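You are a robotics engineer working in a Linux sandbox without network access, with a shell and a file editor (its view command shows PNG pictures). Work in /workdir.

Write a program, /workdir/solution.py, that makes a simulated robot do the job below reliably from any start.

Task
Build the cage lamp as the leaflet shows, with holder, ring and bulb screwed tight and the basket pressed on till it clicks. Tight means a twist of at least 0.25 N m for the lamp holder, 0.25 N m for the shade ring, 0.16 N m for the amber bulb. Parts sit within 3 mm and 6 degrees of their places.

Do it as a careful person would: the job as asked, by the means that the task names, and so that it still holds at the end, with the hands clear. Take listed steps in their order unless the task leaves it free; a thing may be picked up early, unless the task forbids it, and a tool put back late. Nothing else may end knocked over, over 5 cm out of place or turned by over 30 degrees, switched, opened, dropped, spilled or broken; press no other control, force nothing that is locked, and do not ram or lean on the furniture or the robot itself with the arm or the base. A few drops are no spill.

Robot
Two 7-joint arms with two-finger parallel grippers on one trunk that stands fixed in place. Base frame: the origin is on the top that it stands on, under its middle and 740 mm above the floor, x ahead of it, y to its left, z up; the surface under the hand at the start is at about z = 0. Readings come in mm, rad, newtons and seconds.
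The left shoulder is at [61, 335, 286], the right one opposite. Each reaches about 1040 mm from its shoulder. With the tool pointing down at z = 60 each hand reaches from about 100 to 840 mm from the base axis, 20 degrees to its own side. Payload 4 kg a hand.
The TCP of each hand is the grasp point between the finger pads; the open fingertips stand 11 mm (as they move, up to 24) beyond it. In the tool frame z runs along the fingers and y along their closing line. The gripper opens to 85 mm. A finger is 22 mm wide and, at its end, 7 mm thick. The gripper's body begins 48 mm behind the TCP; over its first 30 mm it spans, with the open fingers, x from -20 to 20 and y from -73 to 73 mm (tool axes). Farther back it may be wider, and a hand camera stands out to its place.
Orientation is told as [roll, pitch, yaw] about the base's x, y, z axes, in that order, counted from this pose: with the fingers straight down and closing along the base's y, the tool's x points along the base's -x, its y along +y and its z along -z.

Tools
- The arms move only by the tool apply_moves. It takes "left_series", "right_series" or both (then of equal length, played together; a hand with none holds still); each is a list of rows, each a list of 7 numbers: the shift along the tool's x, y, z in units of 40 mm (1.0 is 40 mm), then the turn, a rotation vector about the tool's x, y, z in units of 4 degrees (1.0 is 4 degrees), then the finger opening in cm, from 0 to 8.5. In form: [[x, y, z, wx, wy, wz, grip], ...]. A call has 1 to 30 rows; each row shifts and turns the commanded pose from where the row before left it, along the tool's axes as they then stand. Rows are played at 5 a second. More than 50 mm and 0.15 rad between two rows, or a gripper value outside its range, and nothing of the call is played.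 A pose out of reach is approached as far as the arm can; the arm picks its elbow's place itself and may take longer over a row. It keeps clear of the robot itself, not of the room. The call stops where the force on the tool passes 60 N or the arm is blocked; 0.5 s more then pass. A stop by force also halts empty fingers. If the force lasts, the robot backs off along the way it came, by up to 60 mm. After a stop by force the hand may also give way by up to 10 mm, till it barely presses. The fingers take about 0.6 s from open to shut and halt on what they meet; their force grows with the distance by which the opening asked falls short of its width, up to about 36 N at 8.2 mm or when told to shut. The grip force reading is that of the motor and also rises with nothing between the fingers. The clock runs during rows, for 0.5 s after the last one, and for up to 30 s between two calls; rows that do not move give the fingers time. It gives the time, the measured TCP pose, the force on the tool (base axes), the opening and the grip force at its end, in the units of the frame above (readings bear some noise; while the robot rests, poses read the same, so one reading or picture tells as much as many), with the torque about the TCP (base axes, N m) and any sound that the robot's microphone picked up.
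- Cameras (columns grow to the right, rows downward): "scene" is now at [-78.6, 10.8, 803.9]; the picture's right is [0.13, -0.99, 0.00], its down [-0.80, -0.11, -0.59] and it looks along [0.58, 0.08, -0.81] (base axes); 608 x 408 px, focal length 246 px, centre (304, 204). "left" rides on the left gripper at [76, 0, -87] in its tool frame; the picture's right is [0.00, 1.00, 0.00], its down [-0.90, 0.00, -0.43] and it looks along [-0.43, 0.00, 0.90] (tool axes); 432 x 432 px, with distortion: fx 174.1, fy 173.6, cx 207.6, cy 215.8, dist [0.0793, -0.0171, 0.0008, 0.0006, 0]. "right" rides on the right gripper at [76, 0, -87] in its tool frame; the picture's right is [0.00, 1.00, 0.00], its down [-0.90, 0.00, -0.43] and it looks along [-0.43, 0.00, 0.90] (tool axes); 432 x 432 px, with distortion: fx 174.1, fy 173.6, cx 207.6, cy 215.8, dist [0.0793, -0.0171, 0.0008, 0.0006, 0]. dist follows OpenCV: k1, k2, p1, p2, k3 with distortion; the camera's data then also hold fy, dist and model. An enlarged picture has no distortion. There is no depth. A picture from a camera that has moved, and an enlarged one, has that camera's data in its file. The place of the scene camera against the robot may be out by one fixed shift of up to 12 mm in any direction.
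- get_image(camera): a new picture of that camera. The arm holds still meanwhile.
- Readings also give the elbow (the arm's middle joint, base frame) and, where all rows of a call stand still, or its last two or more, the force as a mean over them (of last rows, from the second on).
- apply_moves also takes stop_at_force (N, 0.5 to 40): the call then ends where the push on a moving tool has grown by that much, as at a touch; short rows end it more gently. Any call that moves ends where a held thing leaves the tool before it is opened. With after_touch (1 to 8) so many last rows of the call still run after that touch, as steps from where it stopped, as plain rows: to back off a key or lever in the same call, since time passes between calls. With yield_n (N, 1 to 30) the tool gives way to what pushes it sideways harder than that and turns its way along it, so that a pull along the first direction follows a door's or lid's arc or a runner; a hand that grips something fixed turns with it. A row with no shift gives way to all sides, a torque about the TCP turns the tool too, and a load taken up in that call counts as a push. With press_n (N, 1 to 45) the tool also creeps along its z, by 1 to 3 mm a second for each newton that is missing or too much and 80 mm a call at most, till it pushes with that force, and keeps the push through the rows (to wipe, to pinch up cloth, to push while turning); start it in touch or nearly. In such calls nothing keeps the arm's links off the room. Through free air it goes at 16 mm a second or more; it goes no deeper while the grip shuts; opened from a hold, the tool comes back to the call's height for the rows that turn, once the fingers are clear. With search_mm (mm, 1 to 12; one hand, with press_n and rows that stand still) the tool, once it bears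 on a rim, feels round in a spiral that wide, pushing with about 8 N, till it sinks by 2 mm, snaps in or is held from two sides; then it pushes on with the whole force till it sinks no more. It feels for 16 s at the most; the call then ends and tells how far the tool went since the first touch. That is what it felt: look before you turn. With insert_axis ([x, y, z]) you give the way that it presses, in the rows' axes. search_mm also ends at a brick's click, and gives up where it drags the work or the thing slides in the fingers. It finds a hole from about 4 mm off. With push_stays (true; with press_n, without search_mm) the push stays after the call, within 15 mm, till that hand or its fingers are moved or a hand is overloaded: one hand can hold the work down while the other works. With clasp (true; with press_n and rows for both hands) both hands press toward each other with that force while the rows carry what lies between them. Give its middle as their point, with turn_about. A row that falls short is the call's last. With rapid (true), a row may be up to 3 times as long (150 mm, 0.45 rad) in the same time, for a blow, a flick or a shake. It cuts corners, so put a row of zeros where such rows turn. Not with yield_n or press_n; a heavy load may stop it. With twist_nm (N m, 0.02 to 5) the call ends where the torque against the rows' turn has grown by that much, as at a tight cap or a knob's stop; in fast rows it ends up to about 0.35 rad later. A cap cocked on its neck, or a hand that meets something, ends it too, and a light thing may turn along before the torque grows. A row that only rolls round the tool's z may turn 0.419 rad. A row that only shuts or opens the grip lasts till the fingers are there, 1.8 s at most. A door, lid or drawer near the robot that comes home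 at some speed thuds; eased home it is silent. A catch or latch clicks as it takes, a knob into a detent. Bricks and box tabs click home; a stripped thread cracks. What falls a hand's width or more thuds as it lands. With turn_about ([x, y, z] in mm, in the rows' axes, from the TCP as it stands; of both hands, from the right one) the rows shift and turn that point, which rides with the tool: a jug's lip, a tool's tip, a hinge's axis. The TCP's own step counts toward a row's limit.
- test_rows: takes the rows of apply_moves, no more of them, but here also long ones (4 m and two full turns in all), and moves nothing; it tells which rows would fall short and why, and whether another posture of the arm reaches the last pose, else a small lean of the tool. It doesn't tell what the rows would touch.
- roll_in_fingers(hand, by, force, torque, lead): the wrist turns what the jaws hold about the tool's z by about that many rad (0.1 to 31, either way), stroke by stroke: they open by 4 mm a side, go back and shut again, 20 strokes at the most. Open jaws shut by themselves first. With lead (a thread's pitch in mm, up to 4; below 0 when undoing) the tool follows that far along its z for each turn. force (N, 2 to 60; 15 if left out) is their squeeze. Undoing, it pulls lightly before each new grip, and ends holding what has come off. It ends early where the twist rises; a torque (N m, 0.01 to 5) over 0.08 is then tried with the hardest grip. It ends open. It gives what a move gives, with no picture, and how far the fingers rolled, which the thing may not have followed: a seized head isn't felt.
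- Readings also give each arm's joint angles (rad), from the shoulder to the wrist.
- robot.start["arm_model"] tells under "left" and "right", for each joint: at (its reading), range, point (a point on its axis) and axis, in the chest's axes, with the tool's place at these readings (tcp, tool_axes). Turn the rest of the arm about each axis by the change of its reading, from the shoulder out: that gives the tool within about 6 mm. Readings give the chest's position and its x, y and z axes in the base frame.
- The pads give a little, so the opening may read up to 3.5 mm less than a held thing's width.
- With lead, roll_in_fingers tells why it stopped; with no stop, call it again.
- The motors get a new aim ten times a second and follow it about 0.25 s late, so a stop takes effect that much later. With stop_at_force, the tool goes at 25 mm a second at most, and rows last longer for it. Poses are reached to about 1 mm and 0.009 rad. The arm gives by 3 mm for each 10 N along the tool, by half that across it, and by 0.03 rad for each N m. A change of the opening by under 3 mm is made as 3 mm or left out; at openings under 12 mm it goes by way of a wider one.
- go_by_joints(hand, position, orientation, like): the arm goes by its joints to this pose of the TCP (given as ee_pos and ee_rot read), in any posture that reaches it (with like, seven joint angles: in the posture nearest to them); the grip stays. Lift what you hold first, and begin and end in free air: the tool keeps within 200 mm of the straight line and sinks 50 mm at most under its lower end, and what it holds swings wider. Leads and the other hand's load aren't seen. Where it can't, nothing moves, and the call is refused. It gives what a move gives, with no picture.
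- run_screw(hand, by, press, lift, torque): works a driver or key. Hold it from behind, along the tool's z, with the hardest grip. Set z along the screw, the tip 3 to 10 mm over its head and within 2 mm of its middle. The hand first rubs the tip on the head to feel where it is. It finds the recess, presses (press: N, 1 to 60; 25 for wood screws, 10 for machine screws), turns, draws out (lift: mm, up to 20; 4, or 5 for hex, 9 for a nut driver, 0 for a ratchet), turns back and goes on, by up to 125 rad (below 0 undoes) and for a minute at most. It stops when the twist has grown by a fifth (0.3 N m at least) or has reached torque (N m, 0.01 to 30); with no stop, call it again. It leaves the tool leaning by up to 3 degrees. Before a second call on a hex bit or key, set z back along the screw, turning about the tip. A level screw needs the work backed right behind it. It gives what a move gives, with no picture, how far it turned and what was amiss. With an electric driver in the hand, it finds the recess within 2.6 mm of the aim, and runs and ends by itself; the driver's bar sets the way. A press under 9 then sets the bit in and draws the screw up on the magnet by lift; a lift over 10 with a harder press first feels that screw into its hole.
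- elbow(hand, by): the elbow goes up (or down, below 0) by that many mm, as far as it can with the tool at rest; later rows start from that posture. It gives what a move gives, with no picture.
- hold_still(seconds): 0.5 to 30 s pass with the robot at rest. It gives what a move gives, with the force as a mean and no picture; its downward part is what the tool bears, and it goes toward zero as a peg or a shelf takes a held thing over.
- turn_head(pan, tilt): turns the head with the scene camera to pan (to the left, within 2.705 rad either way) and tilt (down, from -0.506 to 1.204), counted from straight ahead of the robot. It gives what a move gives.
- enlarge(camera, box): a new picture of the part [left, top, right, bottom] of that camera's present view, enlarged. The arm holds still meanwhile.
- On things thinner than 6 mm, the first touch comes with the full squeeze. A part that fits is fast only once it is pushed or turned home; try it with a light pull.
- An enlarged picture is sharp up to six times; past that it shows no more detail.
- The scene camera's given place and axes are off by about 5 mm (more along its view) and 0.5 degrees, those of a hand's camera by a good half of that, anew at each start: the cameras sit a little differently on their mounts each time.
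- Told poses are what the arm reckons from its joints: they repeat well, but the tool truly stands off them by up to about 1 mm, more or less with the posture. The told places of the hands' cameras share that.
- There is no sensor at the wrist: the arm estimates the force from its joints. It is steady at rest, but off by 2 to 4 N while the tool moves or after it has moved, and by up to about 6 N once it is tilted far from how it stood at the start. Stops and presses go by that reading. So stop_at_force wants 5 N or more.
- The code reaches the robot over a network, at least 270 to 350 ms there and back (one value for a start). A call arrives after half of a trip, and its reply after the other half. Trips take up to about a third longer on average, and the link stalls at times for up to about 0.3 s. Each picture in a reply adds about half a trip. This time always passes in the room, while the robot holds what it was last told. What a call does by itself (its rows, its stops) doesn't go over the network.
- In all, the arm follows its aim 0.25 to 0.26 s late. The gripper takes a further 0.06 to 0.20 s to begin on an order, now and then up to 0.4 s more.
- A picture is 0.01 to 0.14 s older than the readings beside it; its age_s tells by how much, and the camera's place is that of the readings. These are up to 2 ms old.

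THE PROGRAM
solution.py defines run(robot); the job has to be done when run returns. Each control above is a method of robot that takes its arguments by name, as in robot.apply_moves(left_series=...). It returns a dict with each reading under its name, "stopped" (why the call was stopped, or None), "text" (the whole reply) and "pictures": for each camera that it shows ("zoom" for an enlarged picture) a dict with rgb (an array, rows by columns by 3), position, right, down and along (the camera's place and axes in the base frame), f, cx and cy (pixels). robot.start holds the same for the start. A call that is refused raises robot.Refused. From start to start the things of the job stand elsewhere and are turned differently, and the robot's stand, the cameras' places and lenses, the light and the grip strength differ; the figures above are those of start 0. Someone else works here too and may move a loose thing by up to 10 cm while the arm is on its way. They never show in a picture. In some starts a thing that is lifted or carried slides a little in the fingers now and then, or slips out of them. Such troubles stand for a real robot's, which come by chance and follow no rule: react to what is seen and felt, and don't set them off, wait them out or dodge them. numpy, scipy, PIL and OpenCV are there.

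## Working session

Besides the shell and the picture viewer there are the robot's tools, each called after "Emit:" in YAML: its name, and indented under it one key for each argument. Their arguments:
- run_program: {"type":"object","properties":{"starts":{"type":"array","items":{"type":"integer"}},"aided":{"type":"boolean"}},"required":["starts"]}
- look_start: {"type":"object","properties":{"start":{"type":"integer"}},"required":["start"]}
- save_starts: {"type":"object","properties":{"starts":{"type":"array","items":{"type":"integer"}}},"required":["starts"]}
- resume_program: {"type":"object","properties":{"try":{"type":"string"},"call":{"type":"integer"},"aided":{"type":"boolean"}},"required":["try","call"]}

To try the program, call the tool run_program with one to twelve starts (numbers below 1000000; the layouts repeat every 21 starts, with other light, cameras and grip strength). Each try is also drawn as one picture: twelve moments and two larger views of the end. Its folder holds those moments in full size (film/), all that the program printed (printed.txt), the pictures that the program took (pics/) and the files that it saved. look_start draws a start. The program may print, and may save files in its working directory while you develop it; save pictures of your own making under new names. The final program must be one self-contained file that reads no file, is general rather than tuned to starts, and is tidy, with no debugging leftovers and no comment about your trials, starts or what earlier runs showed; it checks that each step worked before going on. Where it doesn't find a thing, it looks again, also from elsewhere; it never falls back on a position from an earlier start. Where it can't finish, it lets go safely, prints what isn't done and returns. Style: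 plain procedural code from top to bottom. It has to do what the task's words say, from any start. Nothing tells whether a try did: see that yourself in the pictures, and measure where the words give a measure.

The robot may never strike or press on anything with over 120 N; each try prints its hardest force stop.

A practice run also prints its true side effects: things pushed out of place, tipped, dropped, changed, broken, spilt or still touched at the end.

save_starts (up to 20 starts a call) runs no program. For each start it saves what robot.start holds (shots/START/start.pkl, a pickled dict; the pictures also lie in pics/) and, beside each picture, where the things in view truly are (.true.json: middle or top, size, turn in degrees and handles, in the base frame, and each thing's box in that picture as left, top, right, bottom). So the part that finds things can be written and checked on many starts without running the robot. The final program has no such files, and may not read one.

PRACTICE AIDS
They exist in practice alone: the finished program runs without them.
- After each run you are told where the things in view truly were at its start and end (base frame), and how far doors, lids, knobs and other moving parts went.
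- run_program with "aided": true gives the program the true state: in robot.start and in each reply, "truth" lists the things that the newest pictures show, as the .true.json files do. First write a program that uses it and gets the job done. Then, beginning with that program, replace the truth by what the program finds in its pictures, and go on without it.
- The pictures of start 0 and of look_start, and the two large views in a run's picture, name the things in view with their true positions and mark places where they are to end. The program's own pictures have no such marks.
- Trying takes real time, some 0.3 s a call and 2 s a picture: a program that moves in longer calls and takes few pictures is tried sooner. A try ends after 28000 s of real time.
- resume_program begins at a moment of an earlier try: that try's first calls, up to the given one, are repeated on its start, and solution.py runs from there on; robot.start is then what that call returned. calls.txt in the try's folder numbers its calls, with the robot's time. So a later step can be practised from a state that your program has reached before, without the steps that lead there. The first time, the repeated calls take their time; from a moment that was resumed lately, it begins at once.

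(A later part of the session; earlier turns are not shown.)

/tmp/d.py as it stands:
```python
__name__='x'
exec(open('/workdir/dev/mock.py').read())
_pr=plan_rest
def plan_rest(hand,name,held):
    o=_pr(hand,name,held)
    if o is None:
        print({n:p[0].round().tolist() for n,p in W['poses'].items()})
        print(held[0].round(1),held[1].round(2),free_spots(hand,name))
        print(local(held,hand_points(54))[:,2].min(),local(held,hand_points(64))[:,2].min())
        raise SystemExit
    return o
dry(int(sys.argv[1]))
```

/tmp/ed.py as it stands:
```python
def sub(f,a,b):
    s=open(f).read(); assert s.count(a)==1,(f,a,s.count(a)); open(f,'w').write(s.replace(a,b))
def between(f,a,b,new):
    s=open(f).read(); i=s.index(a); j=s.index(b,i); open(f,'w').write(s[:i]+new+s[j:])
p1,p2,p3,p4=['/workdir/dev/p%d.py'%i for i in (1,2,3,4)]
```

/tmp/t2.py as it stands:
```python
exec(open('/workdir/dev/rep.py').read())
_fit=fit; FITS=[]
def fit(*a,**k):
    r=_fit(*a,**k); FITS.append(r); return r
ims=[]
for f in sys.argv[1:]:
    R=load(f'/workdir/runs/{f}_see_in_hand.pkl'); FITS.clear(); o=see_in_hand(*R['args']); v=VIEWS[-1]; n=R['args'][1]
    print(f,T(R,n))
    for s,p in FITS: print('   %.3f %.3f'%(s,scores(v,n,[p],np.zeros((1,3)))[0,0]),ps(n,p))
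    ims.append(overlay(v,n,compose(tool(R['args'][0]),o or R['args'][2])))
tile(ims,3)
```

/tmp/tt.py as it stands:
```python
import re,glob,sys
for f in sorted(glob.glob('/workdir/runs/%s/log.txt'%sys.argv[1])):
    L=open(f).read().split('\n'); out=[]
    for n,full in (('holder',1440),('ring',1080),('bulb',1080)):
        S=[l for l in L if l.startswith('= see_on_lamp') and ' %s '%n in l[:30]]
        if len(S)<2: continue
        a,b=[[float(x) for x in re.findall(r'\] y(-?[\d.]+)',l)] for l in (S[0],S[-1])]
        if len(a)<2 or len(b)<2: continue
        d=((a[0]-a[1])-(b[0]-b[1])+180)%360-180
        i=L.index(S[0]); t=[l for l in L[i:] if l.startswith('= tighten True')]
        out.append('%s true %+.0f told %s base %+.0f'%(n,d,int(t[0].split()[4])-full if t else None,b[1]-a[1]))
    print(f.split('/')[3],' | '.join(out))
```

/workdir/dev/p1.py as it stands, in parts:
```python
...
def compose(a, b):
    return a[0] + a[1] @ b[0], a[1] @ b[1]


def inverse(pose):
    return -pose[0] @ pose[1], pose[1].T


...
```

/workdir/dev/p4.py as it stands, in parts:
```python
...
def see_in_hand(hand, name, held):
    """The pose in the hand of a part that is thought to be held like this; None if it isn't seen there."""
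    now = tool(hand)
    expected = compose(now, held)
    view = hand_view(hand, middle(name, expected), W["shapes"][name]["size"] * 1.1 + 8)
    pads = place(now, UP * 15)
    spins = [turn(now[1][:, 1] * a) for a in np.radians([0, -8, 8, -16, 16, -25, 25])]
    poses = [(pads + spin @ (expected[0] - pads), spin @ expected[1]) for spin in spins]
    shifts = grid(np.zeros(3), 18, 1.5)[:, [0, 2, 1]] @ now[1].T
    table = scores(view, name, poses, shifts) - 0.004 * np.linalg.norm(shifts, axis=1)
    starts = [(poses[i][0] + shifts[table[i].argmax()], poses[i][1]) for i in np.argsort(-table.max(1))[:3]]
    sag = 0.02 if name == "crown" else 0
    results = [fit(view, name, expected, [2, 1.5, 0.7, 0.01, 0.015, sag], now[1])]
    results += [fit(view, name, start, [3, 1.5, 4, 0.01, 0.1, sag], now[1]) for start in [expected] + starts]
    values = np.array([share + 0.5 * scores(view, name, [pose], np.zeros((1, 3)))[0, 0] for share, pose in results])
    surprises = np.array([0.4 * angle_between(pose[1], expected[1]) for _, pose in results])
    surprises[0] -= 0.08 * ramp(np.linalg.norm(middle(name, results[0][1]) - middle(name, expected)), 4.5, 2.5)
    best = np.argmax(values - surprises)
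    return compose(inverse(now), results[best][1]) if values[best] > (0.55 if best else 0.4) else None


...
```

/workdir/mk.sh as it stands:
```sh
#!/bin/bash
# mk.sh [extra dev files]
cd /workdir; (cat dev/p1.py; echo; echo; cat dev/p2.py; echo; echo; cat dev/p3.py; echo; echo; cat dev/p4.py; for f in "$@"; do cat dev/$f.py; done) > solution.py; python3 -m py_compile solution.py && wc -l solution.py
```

```bash
cd /workdir; python3 /tmp/tt.py '032_*'; grep -n "" runs/032_start200/log.txt | sed -n '/> mount stem/,/> screw holder/p' | grep -E "see_in_hand|put_on|locate_lamp|see_on_lamp|plan_take.*lean|stopped|set_down|~" | cut -c1-235 | head -70
```

```text
032_start189 holder true +19 told 21 base -1 | ring true +18 told 23 base +0 | bulb true +2 told 4 base +0
032_start190 holder true +30 told 38 base -1 | ring true +11 told 15 base +0 | bulb true +5 told 5 base +0
032_start191 holder true +22 told 37 base +0 | ring true +13 told 13 base +0 | bulb true +4 told 5 base +0
032_start193 holder true +26 told 30 base -1 | ring true +11 told 11 base +0 | bulb true +2 told 9 base +0
032_start195 holder true +29 told 36 base +0 | ring true +10 told 6 base +0 | bulb true +3 told 5 base +0
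032_start196 holder true +23 told 30 base +0 | ring true +12 told 25 base +0 | bulb true +1 told 4 base +0
032_start198 holder true +26 told 26 base -1 | ring true +9 told 15 base +0 | bulb true +4 told 5 base +0
032_start200 holder true +23 told 26 base -1 | ring true +14 told 17 base +0 | bulb true +2 told 9 base +0
032_start202 holder true +25 told 28 base +0 | ring true +13 told 11 base +0 | bulb true +5 told 5 base +0
032_start204 holder true +18 told 35 base +0 | ring true +12 told 10 base +0 | bulb true +3 told 9 base +0
032_start206 holder true +23 told 23 base +0 | ring true +12 told 16 base +0 | bulb true +4 told 4 base +0
032_start209 holder true +18 told 32 base +0 | ring true +14 told 13 base +0 | bulb true +3 told 4 base +0
50:= plan_take stem  right [641.7, -121.7, 42.0] z[0.0, 0.0, -1.0] w40/20 lean0
58:= plan_take stem  right [639.4, -120.3, 46.5] z[0.0, 0.0, -1.0] w40/20 lean0
62:= see_in_hand right stem R015_see_in_hand was [-0.1, -0.1, 37.4] now [0.3, -0.4, 36.5] d0.3 world o[638.8, -120.2, 9.9] m[638.9, -120.2, 27.9] t0.3 h135 TRUE stem [639.0, -120.0, 27.0] y34.0 t0
66:= see_in_hand right stem R016_see_in_hand was [0.3, -0.4, 36.5] now [0.5, -0.5, 36.4] d0.2 world o[639.3, -120.2, 70.6] m[639.3, -120.2, 88.6] t0.1 h135 TRUE stem [640.0, -120.0, 88.0] y34.0 t0
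67:> put_on right call 55
70:= see_in_hand right stem R017_see_in_hand was [0.5, -0.5, 36.4] now [0.7, -0.3, 36.0] d0.2 world o[473.5, 23.9, 130.5] m[473.4, 23.9, 148.5] t0.2 h149 TRUE stem [474.0, 24.0, 147.0] y48.0 t0
71:= locate_lamp right R018_locate_lamp o[473.8, 23.7, -0.0] m[473.8, 23.7, 55.0] t0.0 h74 TRUE lamp [474.0, 24.0, 45.0] y-106.0 t0
74:  62 t155 apply r 13 [474.6, 23.7, 79.3] [-0.1, -0.3, -31.2] F [1.0, 1.0, 0.8] Mz 0.2 w 19.6 34.2 [0.57, 0.81, -0.24, 1.44, 0.23, 0.92, 1.72] E [318.0, -172.0, 578.0] stopped in row 13 (right hand): the force on the tool changed by 
75:= put_on 40.0 underside 43.3
78:= locate_lamp right  o[473.9, 23.9, -0.0] m[473.9, 23.9, 55.0] t0.0 h74 TRUE lamp [474.0, 24.0, 45.0] y-106.0 t0
79:= see_on_lamp right stem 42 R019_see_on_lamp True 0.57 o[474.5, 23.6, 42.3] m[474.7, 23.4, 60.3] t0.8 h74 TRUE stem [475.0, 24.0, 60.0] y48.0 t0 TRUE lamp [474.0, 24.0, 45.0] y-106.0 t0
83:= plan_take cup  right [657.0, -206.5, 39.5] z[-0.09, -0.13, -0.99] w72/52 lean15
91:= plan_take cup  right [664.5, -209.8, 34.8] z[-0.01, -0.13, -0.99] w72/52 lean15
95:= see_in_hand right cup R021_see_in_hand was [3.2, -0.3, 26.7] now [3.4, -0.3, 26.3] d0.2 world o[660.6, -211.9, 7.9] m[663.5, -211.5, 19.0] t15.0 h157 TRUE cup [664.0, -212.0, 18.0] y-50.0 t15
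99:= see_in_hand right cup R022_see_in_hand was [3.4, -0.3, 26.3] now [4.0, -0.4, 26.9] d0.5 world o[660.4, -212.1, 67.9] m[663.3, -211.6, 79.0] t15.1 h157 TRUE cup [664.0, -212.0, 78.0] y-50.0 t15
100:> put_on right call 79
101:= put_on None underside 67.9
102:> set_down right call 79
106:  83 t195 apply r 13 [527.6, -158.6, 37.1] [0.3, -14.8, -30.0] F [-0.3, 1.0, 1.5] Mz 0.22 w 52.2 33.8 [0.49, 0.73, 0.02, 1.84, 0.46, 0.47, 1.74] E [309.0, -202.0, 600.0] stopped in row 12 (right hand): the force on the tool changed
111:= plan_take cup  right [530.2, -160.3, 33.9] z[-0.0, 0.0, -1.0] w72/52 lean0
117:= plan_take cup  right [531.2, -160.9, 32.9] z[0.0, 0.0, -1.0] w72/52 lean0
121:= see_in_hand right cup R024_see_in_hand was [-0.5, 0.3, 24.0] now [0.1, 0.3, 22.9] d0.1 world o[530.9, -160.5, 10.1] m[530.8, -160.5, 21.6] t0.1 h135 TRUE cup [531.0, -160.0, 21.0] y-57.0 t0
125:= see_in_hand right cup R025_see_in_hand was [0.1, 0.3, 22.9] now [0.2, -0.7, 23.1] d0.1 world o[531.0, -161.3, 70.5] m[531.0, -161.3, 82.0] t0.1 h135 TRUE cup [532.0, -161.0, 81.0] y-57.0 t0
126:> put_on right call 96
129:= see_in_hand right cup R026_see_in_hand was [0.2, -0.7, 23.1] now [0.2, -1.6, 21.5] d0.0 world o[473.3, 24.0, 130.6] m[473.4, 24.0, 142.1] t0.2 h149 TRUE cup [474.0, 24.0, 141.0] y-43.0 t0
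130:= locate_lamp right R027_locate_lamp o[473.9, 23.6, -0.0] m[473.9, 23.6, 55.0] t0.0 h74 TRUE lamp [474.0, 24.0, 45.0] y-106.0 t0
133:  103 t230 apply r 5 [474.9, 24.8, 102.2] [-0.1, 0.2, -31.1] F [1.3, 0.5, -0.4] Mz 0.12 w 50.7 33.9  E [309.0, -175.0, 588.0] stopped in row 5 (right hand): the force on the tool changed by as muc {'stopped in row 5 (right hand)': 
134:= put_on 72.0 underside 80.7
137:= locate_lamp right  o[473.7, 23.6, -0.0] m[473.7, 23.6, 55.0] t0.0 h73 TRUE lamp [474.0, 24.0, 45.0] y-106.0 t0
138:= see_on_lamp right cup 78 R028_see_on_lamp True 0.87 o[474.0, 24.5, 79.5] m[474.0, 24.5, 91.0] t0.1 h73 TRUE cup [475.0, 25.0, 90.0] y-43.0 t0 TRUE lamp [474.0, 24.0, 45.0] y-106.0 t0
142:= plan_take holder  right [648.1, -331.6, 37.7] z[-0.03, 0.01, -1.0] w60/40 lean105
156:= plan_take holder  right [624.5, -325.0, 67.8] z[0.0, 0.0, -1.0] w60/40 lean0
162:= plan_take holder  right [625.1, -325.0, 67.8] z[0.0, 0.0, -1.0] w60/40 lean0
166:= see_in_hand right holder R031_see_in_hand was [0.1, -0.2, 58.0] now [0.4, -0.1, 57.4] d0.5 world o[625.4, -325.2, 9.6] m[625.1, -325.2, 38.7] t0.5 h-15 TRUE holder [625.0, -325.0, 38.0] y119.0 t0
170:= see_in_hand right holder R032_see_in_hand was [0.4, -0.1, 57.4] now [-0.2, 0.4, 58.0] d0.3 world o[625.2, -325.2, 69.7] m[624.9, -325.1, 98.9] t0.5 h-15 TRUE holder [625.0, -325.0, 98.0] y119.0 t0
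171:> put_on right call 126
174:= see_in_hand right holder R033_see_in_hand was [-0.2, 0.4, 58.0] now None d0.0 world None TRUE holder [473.0, 24.0, 152.0] y147.0 t0
175:= locate_lamp right R034_locate_lamp o[473.6, 23.9, -0.0] m[473.6, 23.9, 60.5] t0.0 h74 TRUE lamp [474.0, 24.0, 45.0] y-106.0 t0
178:  133 t284 apply r 6 [474.4, 24.5, 150.3] [0.1, -0.3, -167.4] F [3.0, 1.6, 2.0] Mz 0.07 w 37.7 33.6  E [292.0, -185.0, 605.0] stopped in row 5 (right hand): the force on the tool changed by as muc {'stopped in row 5 (right hand)': 
180:= see_in_hand right holder R035_see_in_hand was [-0.2, 0.4, 58.0] now None d0.0 world None TRUE holder [473.0, 24.0, 152.0] y147.0 t0
181:!! put_on the holder would not go on
184:> set_down right call 136
187:  139 t296 apply r 13 [610.2, -59.6, 64.7] [0.1, -0.2, 164.9] F [1.1, 1.0, -0.2] Mz 0.25 w 37.7 33.4 [0.4, 0.96, -0.12, 1.14, 0.11, 1.05, -0.78] E [378.0, -202.0, 530.0] stopped in row 11 (right hand): the force on the tool changed
192:= plan_take holder  right [609.5, -59.8, 65.5] z[0.0, -0.0, -1.0] w60/40 lean0
198:= plan_take holder  right [609.5, -59.9, 58.8] z[0.0, 0.0, -1.0] w60/40 lean0
202:= see_in_hand right holder R037_see_in_hand was [-0.2, -0.1, 58.7] now [0.6, -0.4, 57.9] d0.5 world o[610.3, -59.8, 0.8] m[610.1, -59.8, 29.9] t0.5 h-15 TRUE holder [610.0, -59.0, 29.0] y120.0 t0
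206:= see_in_hand right holder R038_see_in_hand was [0.6, -0.4, 57.9] now [0.2, 0.1, 58.4] d0.2 world o[609.3, -60.2, 60.6] m[609.4, -60.3, 89.7] t0.2 h-15 TRUE holder [610.0, -60.0, 89.0] y120.0 t0
207:> put_on right call 152
210:= see_in_hand right holder R039_see_in_hand was [0.2, 0.1, 58.4] now [0.5, 0.5, 61.3] d0.2 world o[473.4, 23.6, 127.6] m[473.5, 23.6, 156.7] t0.2 h-1 TRUE holder [473.0, 24.0, 155.0] y134.0 t1
211:= locate_lamp right R040_locate_lamp o[471.8, 21.9, -0.0] m[471.8, 21.9, 60.5] t0.0 h74 TRUE lamp [472.0, 22.0, 45.0] y-106.0 t0
214:  159 t331 apply r 6 [471.9, 22.5, 148.0] [0.1, -0.1, 179.2] F [0.4, 1.1, 0.4] Mz 0.07 w 37.7 33.8  E [288.0, -183.0, 608.0] stopped in row 6 (right hand): the force on the tool changed by as muc {'stopped in row 6 (right hand)': "
215:= put_on 60.0 underside 86.7
218:= locate_lamp right  o[471.6, 21.9, -0.0] m[471.6, 21.9, 60.5] t0.0 h74 TRUE lamp [472.0, 22.0, 45.0] y-106.0 t0
219:= see_on_lamp right holder 86.0 R041_see_on_lamp True 0.70 o[472.4, 21.9, 87.1] m[472.1, 21.9, 116.3] t0.6 h74 TRUE holder [472.0, 22.0, 115.0] y134.0 t0 TRUE lamp [472.0, 22.0, 45.0] y-106.0 t0
```

```bash
cd /workdir; grep -E "^> (mount|screw|set_down|take|seek|secure)|^!!|^= put_on|^= tighten" runs/032_start196/log.txt | cut -c1-150; grep -hE "^!!|~ heard thud|~ moved" runs/032_*/log.txt | cut -c1-150 | grep -v "lamp base" | sort | uniq -c | sort -rn | head -30
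```

```text
> secure_bulb call 43
> take bulb call 48
> set_down left call 65
> mount stem call 71
> take stem call 71
= put_on None underside 71.3
> set_down left call 87
> take stem call 94
= put_on 40.0 underside 43.0
> mount cup call 118
> take cup call 118
= put_on 72.0 underside 79.1
> mount holder call 141
> take holder call 141
= put_on 60.0 underside 86.6
> screw holder call 165
= tighten False turned 138 call 237 Fz 5.5 9 10 9 19 24 25 22 17 14 10 5 4 5 7 5 10 9 3 4 6 4 0 12 5 8 12 7 8 9 10 11 6 11 19 12 18 22 20 20 22 13 16 
= tighten True turned 1470 call 318 Fz 10.9 9 7 0 5 10 3 5 10 1 9 5 7 -3 23 23 22 5 -2 11 0 23 10 16 21 34 7 12 26 32 35 35 39 42 52 46 61 66 58
> mount crown call 323
> take crown call 323
= put_on 23.0 underside 113.2
> mount ring call 349
> take ring call 349
= put_on 74.0 underside 123.3
> screw ring call 373
= tighten False turned 272 call 445 Fz 4.9 29 28 26 22 21 19 19 22 26 33 32 34 31 31 34 38 32 33 30 29 24 22 13 9 8 13 18 17 18 27 29 23 21 25 21 29 2
= tighten True turned 1105 call 509 Fz 8.1 21 17 20 22 19 21 16 5 -2 6 8 10 8 1 7 2 7 8 9 4 2 12 19 25 26 34 18 -1 -6 21 40 40 47 60 62
> mount bulb call 514
> take bulb call 514
= put_on 65.0 underside 132.7
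> screw bulb call 543
= tighten True turned 1084 call 606 Fz 13.2 21 25 22 31 29 21 28 26 25 30 29 35 43 41 43 42 42 46 44 46 60 65 71
> mount basket call 611
> take basket call 611
= put_on 44.0 underside 150.3
      2 ~ heard thud
      1 ~ moved amber bulb [851.0, 213.0, 181.0] -143.0 -> [511.0, -120.0, 182.0] 162.0 t 89
      1 ~ moved amber bulb [851.0, 212.0, 92.0] -146.0 -> [851.0, 212.0, 91.0] -153.0 t 90
      1 ~ moved amber bulb [851.0, 212.0, 91.0] -153.0 -> [851.0, 213.0, 181.0] -143.0 t 89
      1 ~ moved amber bulb [851.0, 212.0, 51.0] -149.0 -> [851.0, 212.0, 92.0] -146.0 t 90
      1 ~ moved amber bulb [850.0, 212.0, 32.0] 155.0 -> [850.0, 212.0, 32.0] -141.0 t 90
      1 ~ moved amber bulb [850.0, 212.0, 32.0] -141.0 -> [851.0, 212.0, 51.0] -149.0 t 90
      1 ~ moved amber bulb [678.0, 212.0, 32.0] -19.0 -> [573.0, 235.0, 30.0] -17.0 t 80
      1 ~ moved amber bulb [654.0, 271.0, 32.0] 160.0 -> [660.0, 284.0, 32.0] 69.0 t 91
      1 ~ moved amber bulb [649.0, 338.0, 91.0] -87.0 -> [648.0, 338.0, 182.0] -86.0 t 90
      1 ~ moved amber bulb [649.0, 338.0, 51.0] -88.0 -> [649.0, 338.0, 91.0] -87.0 t 90
      1 ~ moved amber bulb [648.0, 338.0, 32.0] -86.0 -> [649.0, 338.0, 51.0] -88.0 t 90
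      1 ~ moved amber bulb [648.0, 338.0, 182.0] -86.0 -> [248.0, -281.0, 182.0] -116.0 t 89
      1 ~ moved amber bulb [648.0, 337.0, 32.0] -172.0 -> [648.0, 338.0, 32.0] -86.0 t 90
      1 ~ moved amber bulb [644.0, 397.0, 51.0] 29.0 -> [643.0, 397.0, 91.0] 29.0 t 91
      1 ~ moved amber bulb [644.0, 397.0, 32.0] 32.0 -> [644.0, 397.0, 51.0] 29.0 t 91
      1 ~ moved amber bulb [643.0, 397.0, 91.0] 29.0 -> [641.0, 397.0, 182.0] 35.0 t 92
      1 ~ moved amber bulb [641.0, 397.0, 182.0] 35.0 -> [250.0, -280.0, 180.0] 137.0 t 88
      1 ~ moved amber bulb [608.0, 289.0, 32.0] -6.0 -> [608.0, 289.0, 32.0] 39.0 t 90
      1 ~ moved amber bulb [598.0, 331.0, 32.0] 127.0 -> [590.0, 325.0, 32.0] -143.0 t 90
      1 ~ moved amber bulb [590.0, 325.0, 32.0] -143.0 -> [580.0, 318.0, 32.0] -143.0 t 90
      1 ~ moved amber bulb [573.0, 235.0, 30.0] -17.0 -> [571.0, 224.0, 30.0] 172.0 t 79
      1 ~ moved amber bulb [511.0, -120.0, 22.0] 168.0 -> [502.0, -119.0, 23.0] 170.0 t 90
      1 ~ moved amber bulb [511.0, -120.0, 182.0] 162.0 -> [510.0, -119.0, 72.0] 168.0 t 89
      1 ~ moved amber bulb [510.0, -119.0, 72.0] 168.0 -> [511.0, -120.0, 22.0] 168.0 t 89
      1 ~ moved amber bulb [251.0, -282.0, 71.0] 160.0 -> [251.0, -282.0, 22.0] 163.0 t 88
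      1 ~ moved amber bulb [251.0, -282.0, 22.0] 163.0 -> [245.0, -273.0, 22.0] 130.0 t 90
      1 ~ moved amber bulb [250.0, -280.0, 180.0] 137.0 -> [251.0, -282.0, 71.0] 160.0 t 88
      1 ~ moved amber bulb [248.0, -281.0, 182.0] -116.0 -> [248.0, -280.0, 72.0] -117.0 t 89
      1 ~ moved amber bulb [248.0, -280.0, 72.0] -117.0 -> [249.0, -280.0, 22.0] -114.0 t 89
```

```bash
cd /workdir; export OMP_NUM_THREADS=1 OPENBLAS_NUM_THREADS=1; python3 /tmp/t2.py 032_start200/R032 032_start200/R033 032_start200/R035
```

```text
032_start200/R032 {'name': 'lamp holder', 'centre': [625.0, -325.0, 98.0], 'size': [55.0, 55.0, 58.0], 'yaw': 119.0, 'tilt': 0, 'foot_top_z': [69.0, 127.0]}
   0.523 0.386 o[625.2, -325.2, 69.7] m[624.9, -325.1, 98.9] t0.5 h-15
   0.521 0.387 o[625.1, -325.1, 69.6] m[624.8, -325.1, 98.8] t0.5 h-15
   0.463 0.401 o[622.4, -324.4, 70.7] m[624.7, -325.0, 99.8] t4.6 h-15
   0.525 0.388 o[625.1, -325.1, 69.7] m[624.9, -325.1, 98.8] t0.5 h-15
   0.452 0.476 o[621.5, -324.1, 71.4] m[624.7, -325.0, 100.3] t6.6 h-15
032_start200/R033 {'name': 'lamp holder', 'centre': [473.0, 24.0, 152.0], 'size': [55.0, 55.0, 58.0], 'yaw': 147.0, 'tilt': 0, 'foot_top_z': [123.0, 182.0]}
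   0.283 0.036 o[475.8, 23.5, 130.4] m[476.1, 23.7, 159.6] t0.6 h13
   0.462 0.056 o[473.5, 23.8, 124.1] m[473.4, 23.8, 153.3] t0.3 h13
   0.319 0.258 o[437.7, 16.0, 141.1] m[449.8, 18.8, 167.5] t25.2 h13
   0.326 0.287 o[436.4, 15.7, 142.7] m[450.1, 18.8, 168.2] t28.9 h13
   0.194 0.047 o[460.0, 20.8, 136.6] m[458.8, 20.5, 165.7] t2.5 h13
032_start200/R035 {'name': 'lamp holder', 'centre': [473.0, 24.0, 152.0], 'size': [55.0, 55.0, 58.0], 'yaw': 147.0, 'tilt': 0, 'foot_top_z': [123.0, 181.0]}
   0.295 0.001 o[475.8, 23.7, 130.2] m[475.9, 23.9, 159.3] t0.3 h13
   0.474 0.042 o[473.6, 24.0, 123.9] m[473.3, 24.0, 153.1] t0.7 h13
   0.315 0.256 o[435.7, 15.7, 143.7] m[450.3, 19.0, 168.7] t30.9 h13
   0.327 0.276 o[436.0, 15.8, 143.2] m[450.1, 19.0, 168.5] t29.7 h13
   0.206 0.147 o[458.7, 20.2, 134.8] m[457.3, 19.9, 163.9] t2.8 h13
```

View /tmp/m.png

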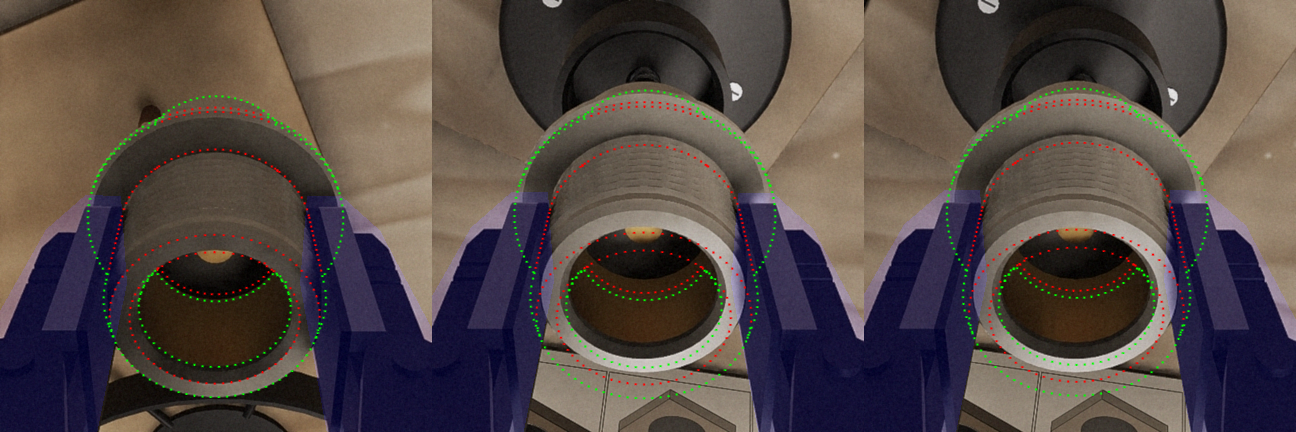

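```bash
cd /workdir; export OMP_NUM_THREADS=1 OPENBLAS_NUM_THREADS=1; grep -h "see_in_hand.*now None" runs/02[579]_*/log.txt runs/032*/log.txt -H | grep -v start139 | sed -E 's#runs/([^/]*)/log.txt:= see_in_hand \w+ \w+ (R[0-9]+)_.*#\1/\2#' | xargs python3 /tmp/t2.py | cut -c1-120
```

```text
025_start128/R021 {'name': 'holder cup', 'centre': [589.0, -184.0, 21.0], 'size': [52.0, 52.0, 23.0], 'yaw': 90.0, 'tilt
   0.135 -0.158 o[623.0, -219.1, 8.9] m[622.9, -219.0, 20.4] t0.3 h135
   0.135 -0.170 o[623.2, -219.2, 8.6] m[623.1, -219.1, 20.1] t0.6 h135
   0.200 0.320 o[607.9, -205.6, 2.7] m[611.2, -208.9, 13.2] t23.6 h135
   0.202 0.263 o[610.1, -206.9, 2.5] m[612.7, -209.4, 13.5] t18.2 h135
   0.205 0.274 o[613.1, -208.7, 5.2] m[610.0, -205.6, 15.8] t23.1 h135
025_start132/R039 {'name': 'cage crown', 'centre': [497.0, -238.0, 30.0], 'size': [179.0, 178.0, 45.0], 'yaw': 95.0, 'ti
   0.077 -0.001 o[473.1, -296.6, 10.5] m[473.2, -296.8, 32.0] t0.8 h-25
   0.081 -0.009 o[472.9, -296.2, 10.1] m[473.2, -296.6, 31.6] t1.3 h-25
   0.113 0.034 o[480.8, -299.5, 19.7] m[479.4, -299.0, 41.1] t3.9 h-25
   0.108 0.162 o[482.6, -301.3, 20.9] m[473.9, -297.3, 40.1] t26.4 h-25
   0.094 0.166 o[470.5, -295.7, 19.2] m[473.5, -297.3, 40.4] t9.2 h-25
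025_start133/R074 {'name': 'amber bulb', 'centre': [472.0, 48.0, 228.0], 'size': [45.0, 45.0, 99.0], 'yaw': 96.0, 'tilt'
   0.525 0.278 o[473.3, 51.3, 180.3] m[471.8, 48.5, 229.7] t3.6 h-118
   0.572 0.299 o[473.5, 51.8, 180.1] m[471.7, 48.3, 229.4] t4.5 h-118
   0.448 0.407 o[473.9, 52.6, 182.7] m[472.2, 49.3, 232.0] t4.4 h-118
   0.439 0.435 o[474.1, 52.9, 183.8] m[472.4, 49.7, 233.2] t4.2 h-118
   0.189 0.647 o[467.2, 37.6, 191.4] m[470.3, 43.8, 240.5] t8.1 h-118
025_start135/R045 {'name': 'shade ring', 'centre': [622.0, 313.0, 16.0], 'size': [54.0, 54.0, 13.0], 'yaw': -27.0, 'tilt
   0.157 0.015 o[645.8, 262.2, 9.0] m[645.8, 262.2, 15.5] t0.0 h-75
   0.162 0.069 o[645.8, 262.2, 11.2] m[645.8, 262.2, 17.7] t0.6 h-75
   0.193 0.114 o[643.8, 272.7, 8.7] m[643.6, 273.4, 15.2] t6.6 h-75
   0.180 0.134 o[644.6, 265.9, 11.5] m[644.8, 265.5, 17.9] t4.2 h-75
   0.170 0.175 o[644.4, 268.3, 8.4] m[644.8, 266.8, 14.7] t13.8 h-75
025_start143/R034 {'name': 'lamp holder', 'centre': [862.0, -190.0, 89.0], 'size': [55.0, 55.0, 58.0], 'yaw': 5.0, 'tilt
   0.485 0.125 o[860.0, -190.0, 60.6] m[860.1, -189.8, 89.7] t0.4 h165
   0.485 0.125 o[860.0, -190.0, 60.6] m[860.1, -189.8, 89.8] t0.3 h165
   0.252 0.255 o[869.2, -192.4, 67.3] m[862.4, -190.4, 95.6] t14.0 h165
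   0.202 0.134 o[863.7, -191.5, 67.4] m[864.6, -191.6, 96.6] t1.8 h165
   0.448 0.114 o[864.9, -191.3, 59.4] m[864.6, -191.1, 88.5] t0.8 h165
027_start149/R015 {'name': 'brass stem', 'centre': [527.0, -172.0, 27.0], 'size': [20.0, 20.0, 36.0], 'yaw': 65.0, 'tilt
   0.119 0.013 o[596.8, -123.8, 9.1] m[596.8, -123.9, 27.1] t0.1 h150
   0.123 0.005 o[598.4, -123.0, 11.0] m[598.6, -123.1, 29.0] t0.8 h150
   0.195 0.098 o[612.5, -131.0, 21.0] m[605.7, -127.1, 37.1] t25.9 h150
   0.192 0.085 o[611.3, -130.5, 16.1] m[606.2, -127.6, 33.2] t18.9 h150
   0.190 0.059 o[605.0, -127.0, 13.3] m[604.2, -126.6, 31.3] t3.1 h150
032_start200/R033 {'name': 'lamp holder', 'centre': [473.0, 24.0, 152.0], 'size': [55.0, 55.0, 58.0], 'yaw': 147.0, 'til
   0.283 0.036 o[475.8, 23.5, 130.4] m[476.1, 23.7, 159.6] t0.6 h13
   0.462 0.056 o[473.5, 23.8, 124.1] m[473.4, 23.8, 153.3] t0.3 h13
   0.319 0.258 o[437.7, 16.0, 141.1] m[449.8, 18.8, 167.5] t25.2 h13
   0.326 0.287 o[436.4, 15.7, 142.7] m[450.1, 18.8, 168.2] t28.9 h13
   0.194 0.047 o[460.0, 20.8, 136.6] m[458.8, 20.5, 165.7] t2.5 h13
032_start200/R035 {'name': 'lamp holder', 'centre': [473.0, 24.0, 152.0], 'size': [55.0, 55.0, 58.0], 'yaw': 147.0, 'til
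   0.295 0.001 o[475.8, 23.7, 130.2] m[475.9, 23.9, 159.3] t0.3 h13
   0.474 0.042 o[473.6, 24.0, 123.9] m[473.3, 24.0, 153.1] t0.7 h13
   0.315 0.256 o[435.7, 15.7, 143.7] m[450.3, 19.0, 168.7] t30.9 h13
   0.327 0.276 o[436.0, 15.8, 143.2] m[450.1, 19.0, 168.5] t29.7 h13
   0.206 0.147 o[458.7, 20.2, 134.8] m[457.3, 19.9, 163.9] t2.8 h13
032_start204/R017 {'name': 'amber bulb', 'centre': [571.0, 224.0, 30.0], 'size': [45.0, 45.0, 99.0], 'yaw': 172.0, 'tilt
   0.085 -0.059 o[721.3, 196.1, 31.4] m[674.5, 212.3, 31.3] t90.2 h70
   0.113 -0.075 o[721.7, 195.2, 31.7] m[675.2, 211.9, 29.4] t92.7 h60
   0.156 -0.007 o[719.8, 205.6, 1.6] m[676.0, 214.6, 22.8] t64.6 h134
   0.108 -0.012 o[724.9, 199.6, 12.0] m[678.6, 212.0, 24.5] t75.4 h117
   0.101 -0.037 o[724.7, 197.8, 19.5] m[677.7, 212.0, 26.3] t82.2 h100
032_start206/R051 {'name': 'shade ring', 'centre': [359.0, 230.0, 16.0], 'size': [54.0, 54.0, 13.0], 'yaw': 49.0, 'tilt'
   0.053 -0.080 o[373.3, 292.5, 9.1] m[373.3, 292.5, 15.6] t0.1 h90
   0.054 -0.082 o[373.6, 292.4, 9.4] m[373.6, 292.4, 15.9] t0.4 h90
   0.077 0.148 o[373.5, 287.0, 16.6] m[373.5, 288.3, 22.9] t12.1 h90
   0.078 0.147 o[374.3, 287.4, 13.2] m[374.3, 290.1, 19.1] t25.0 h90
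   0.082 0.163 o[373.4, 283.9, 16.3] m[373.4, 284.0, 22.8] t1.1 h90
```

```bash
cd /workdir; cat > /tmp/e5.py <<'EOF'
exec(open('/tmp/ed.py').read())
sub(p4,'''    best = np.argmax(values - surprises)
    return compose(inverse(now), results[best][1]) if values[best] > (0.55 if best else 0.4) else None
''','''    credible = values > [0.38, 0.38, 0.55, 0.55, 0.55]
    return compose(inverse(now), results[np.argmax((values - surprises) * credible)][1]) if credible.any() else None
''')
EOF
python3 /tmp/e5.py; ./mk.sh tail; rm -rf /tmp/dev_033; cp -r dev /tmp/dev_033
```

```text
1828 solution.py
```

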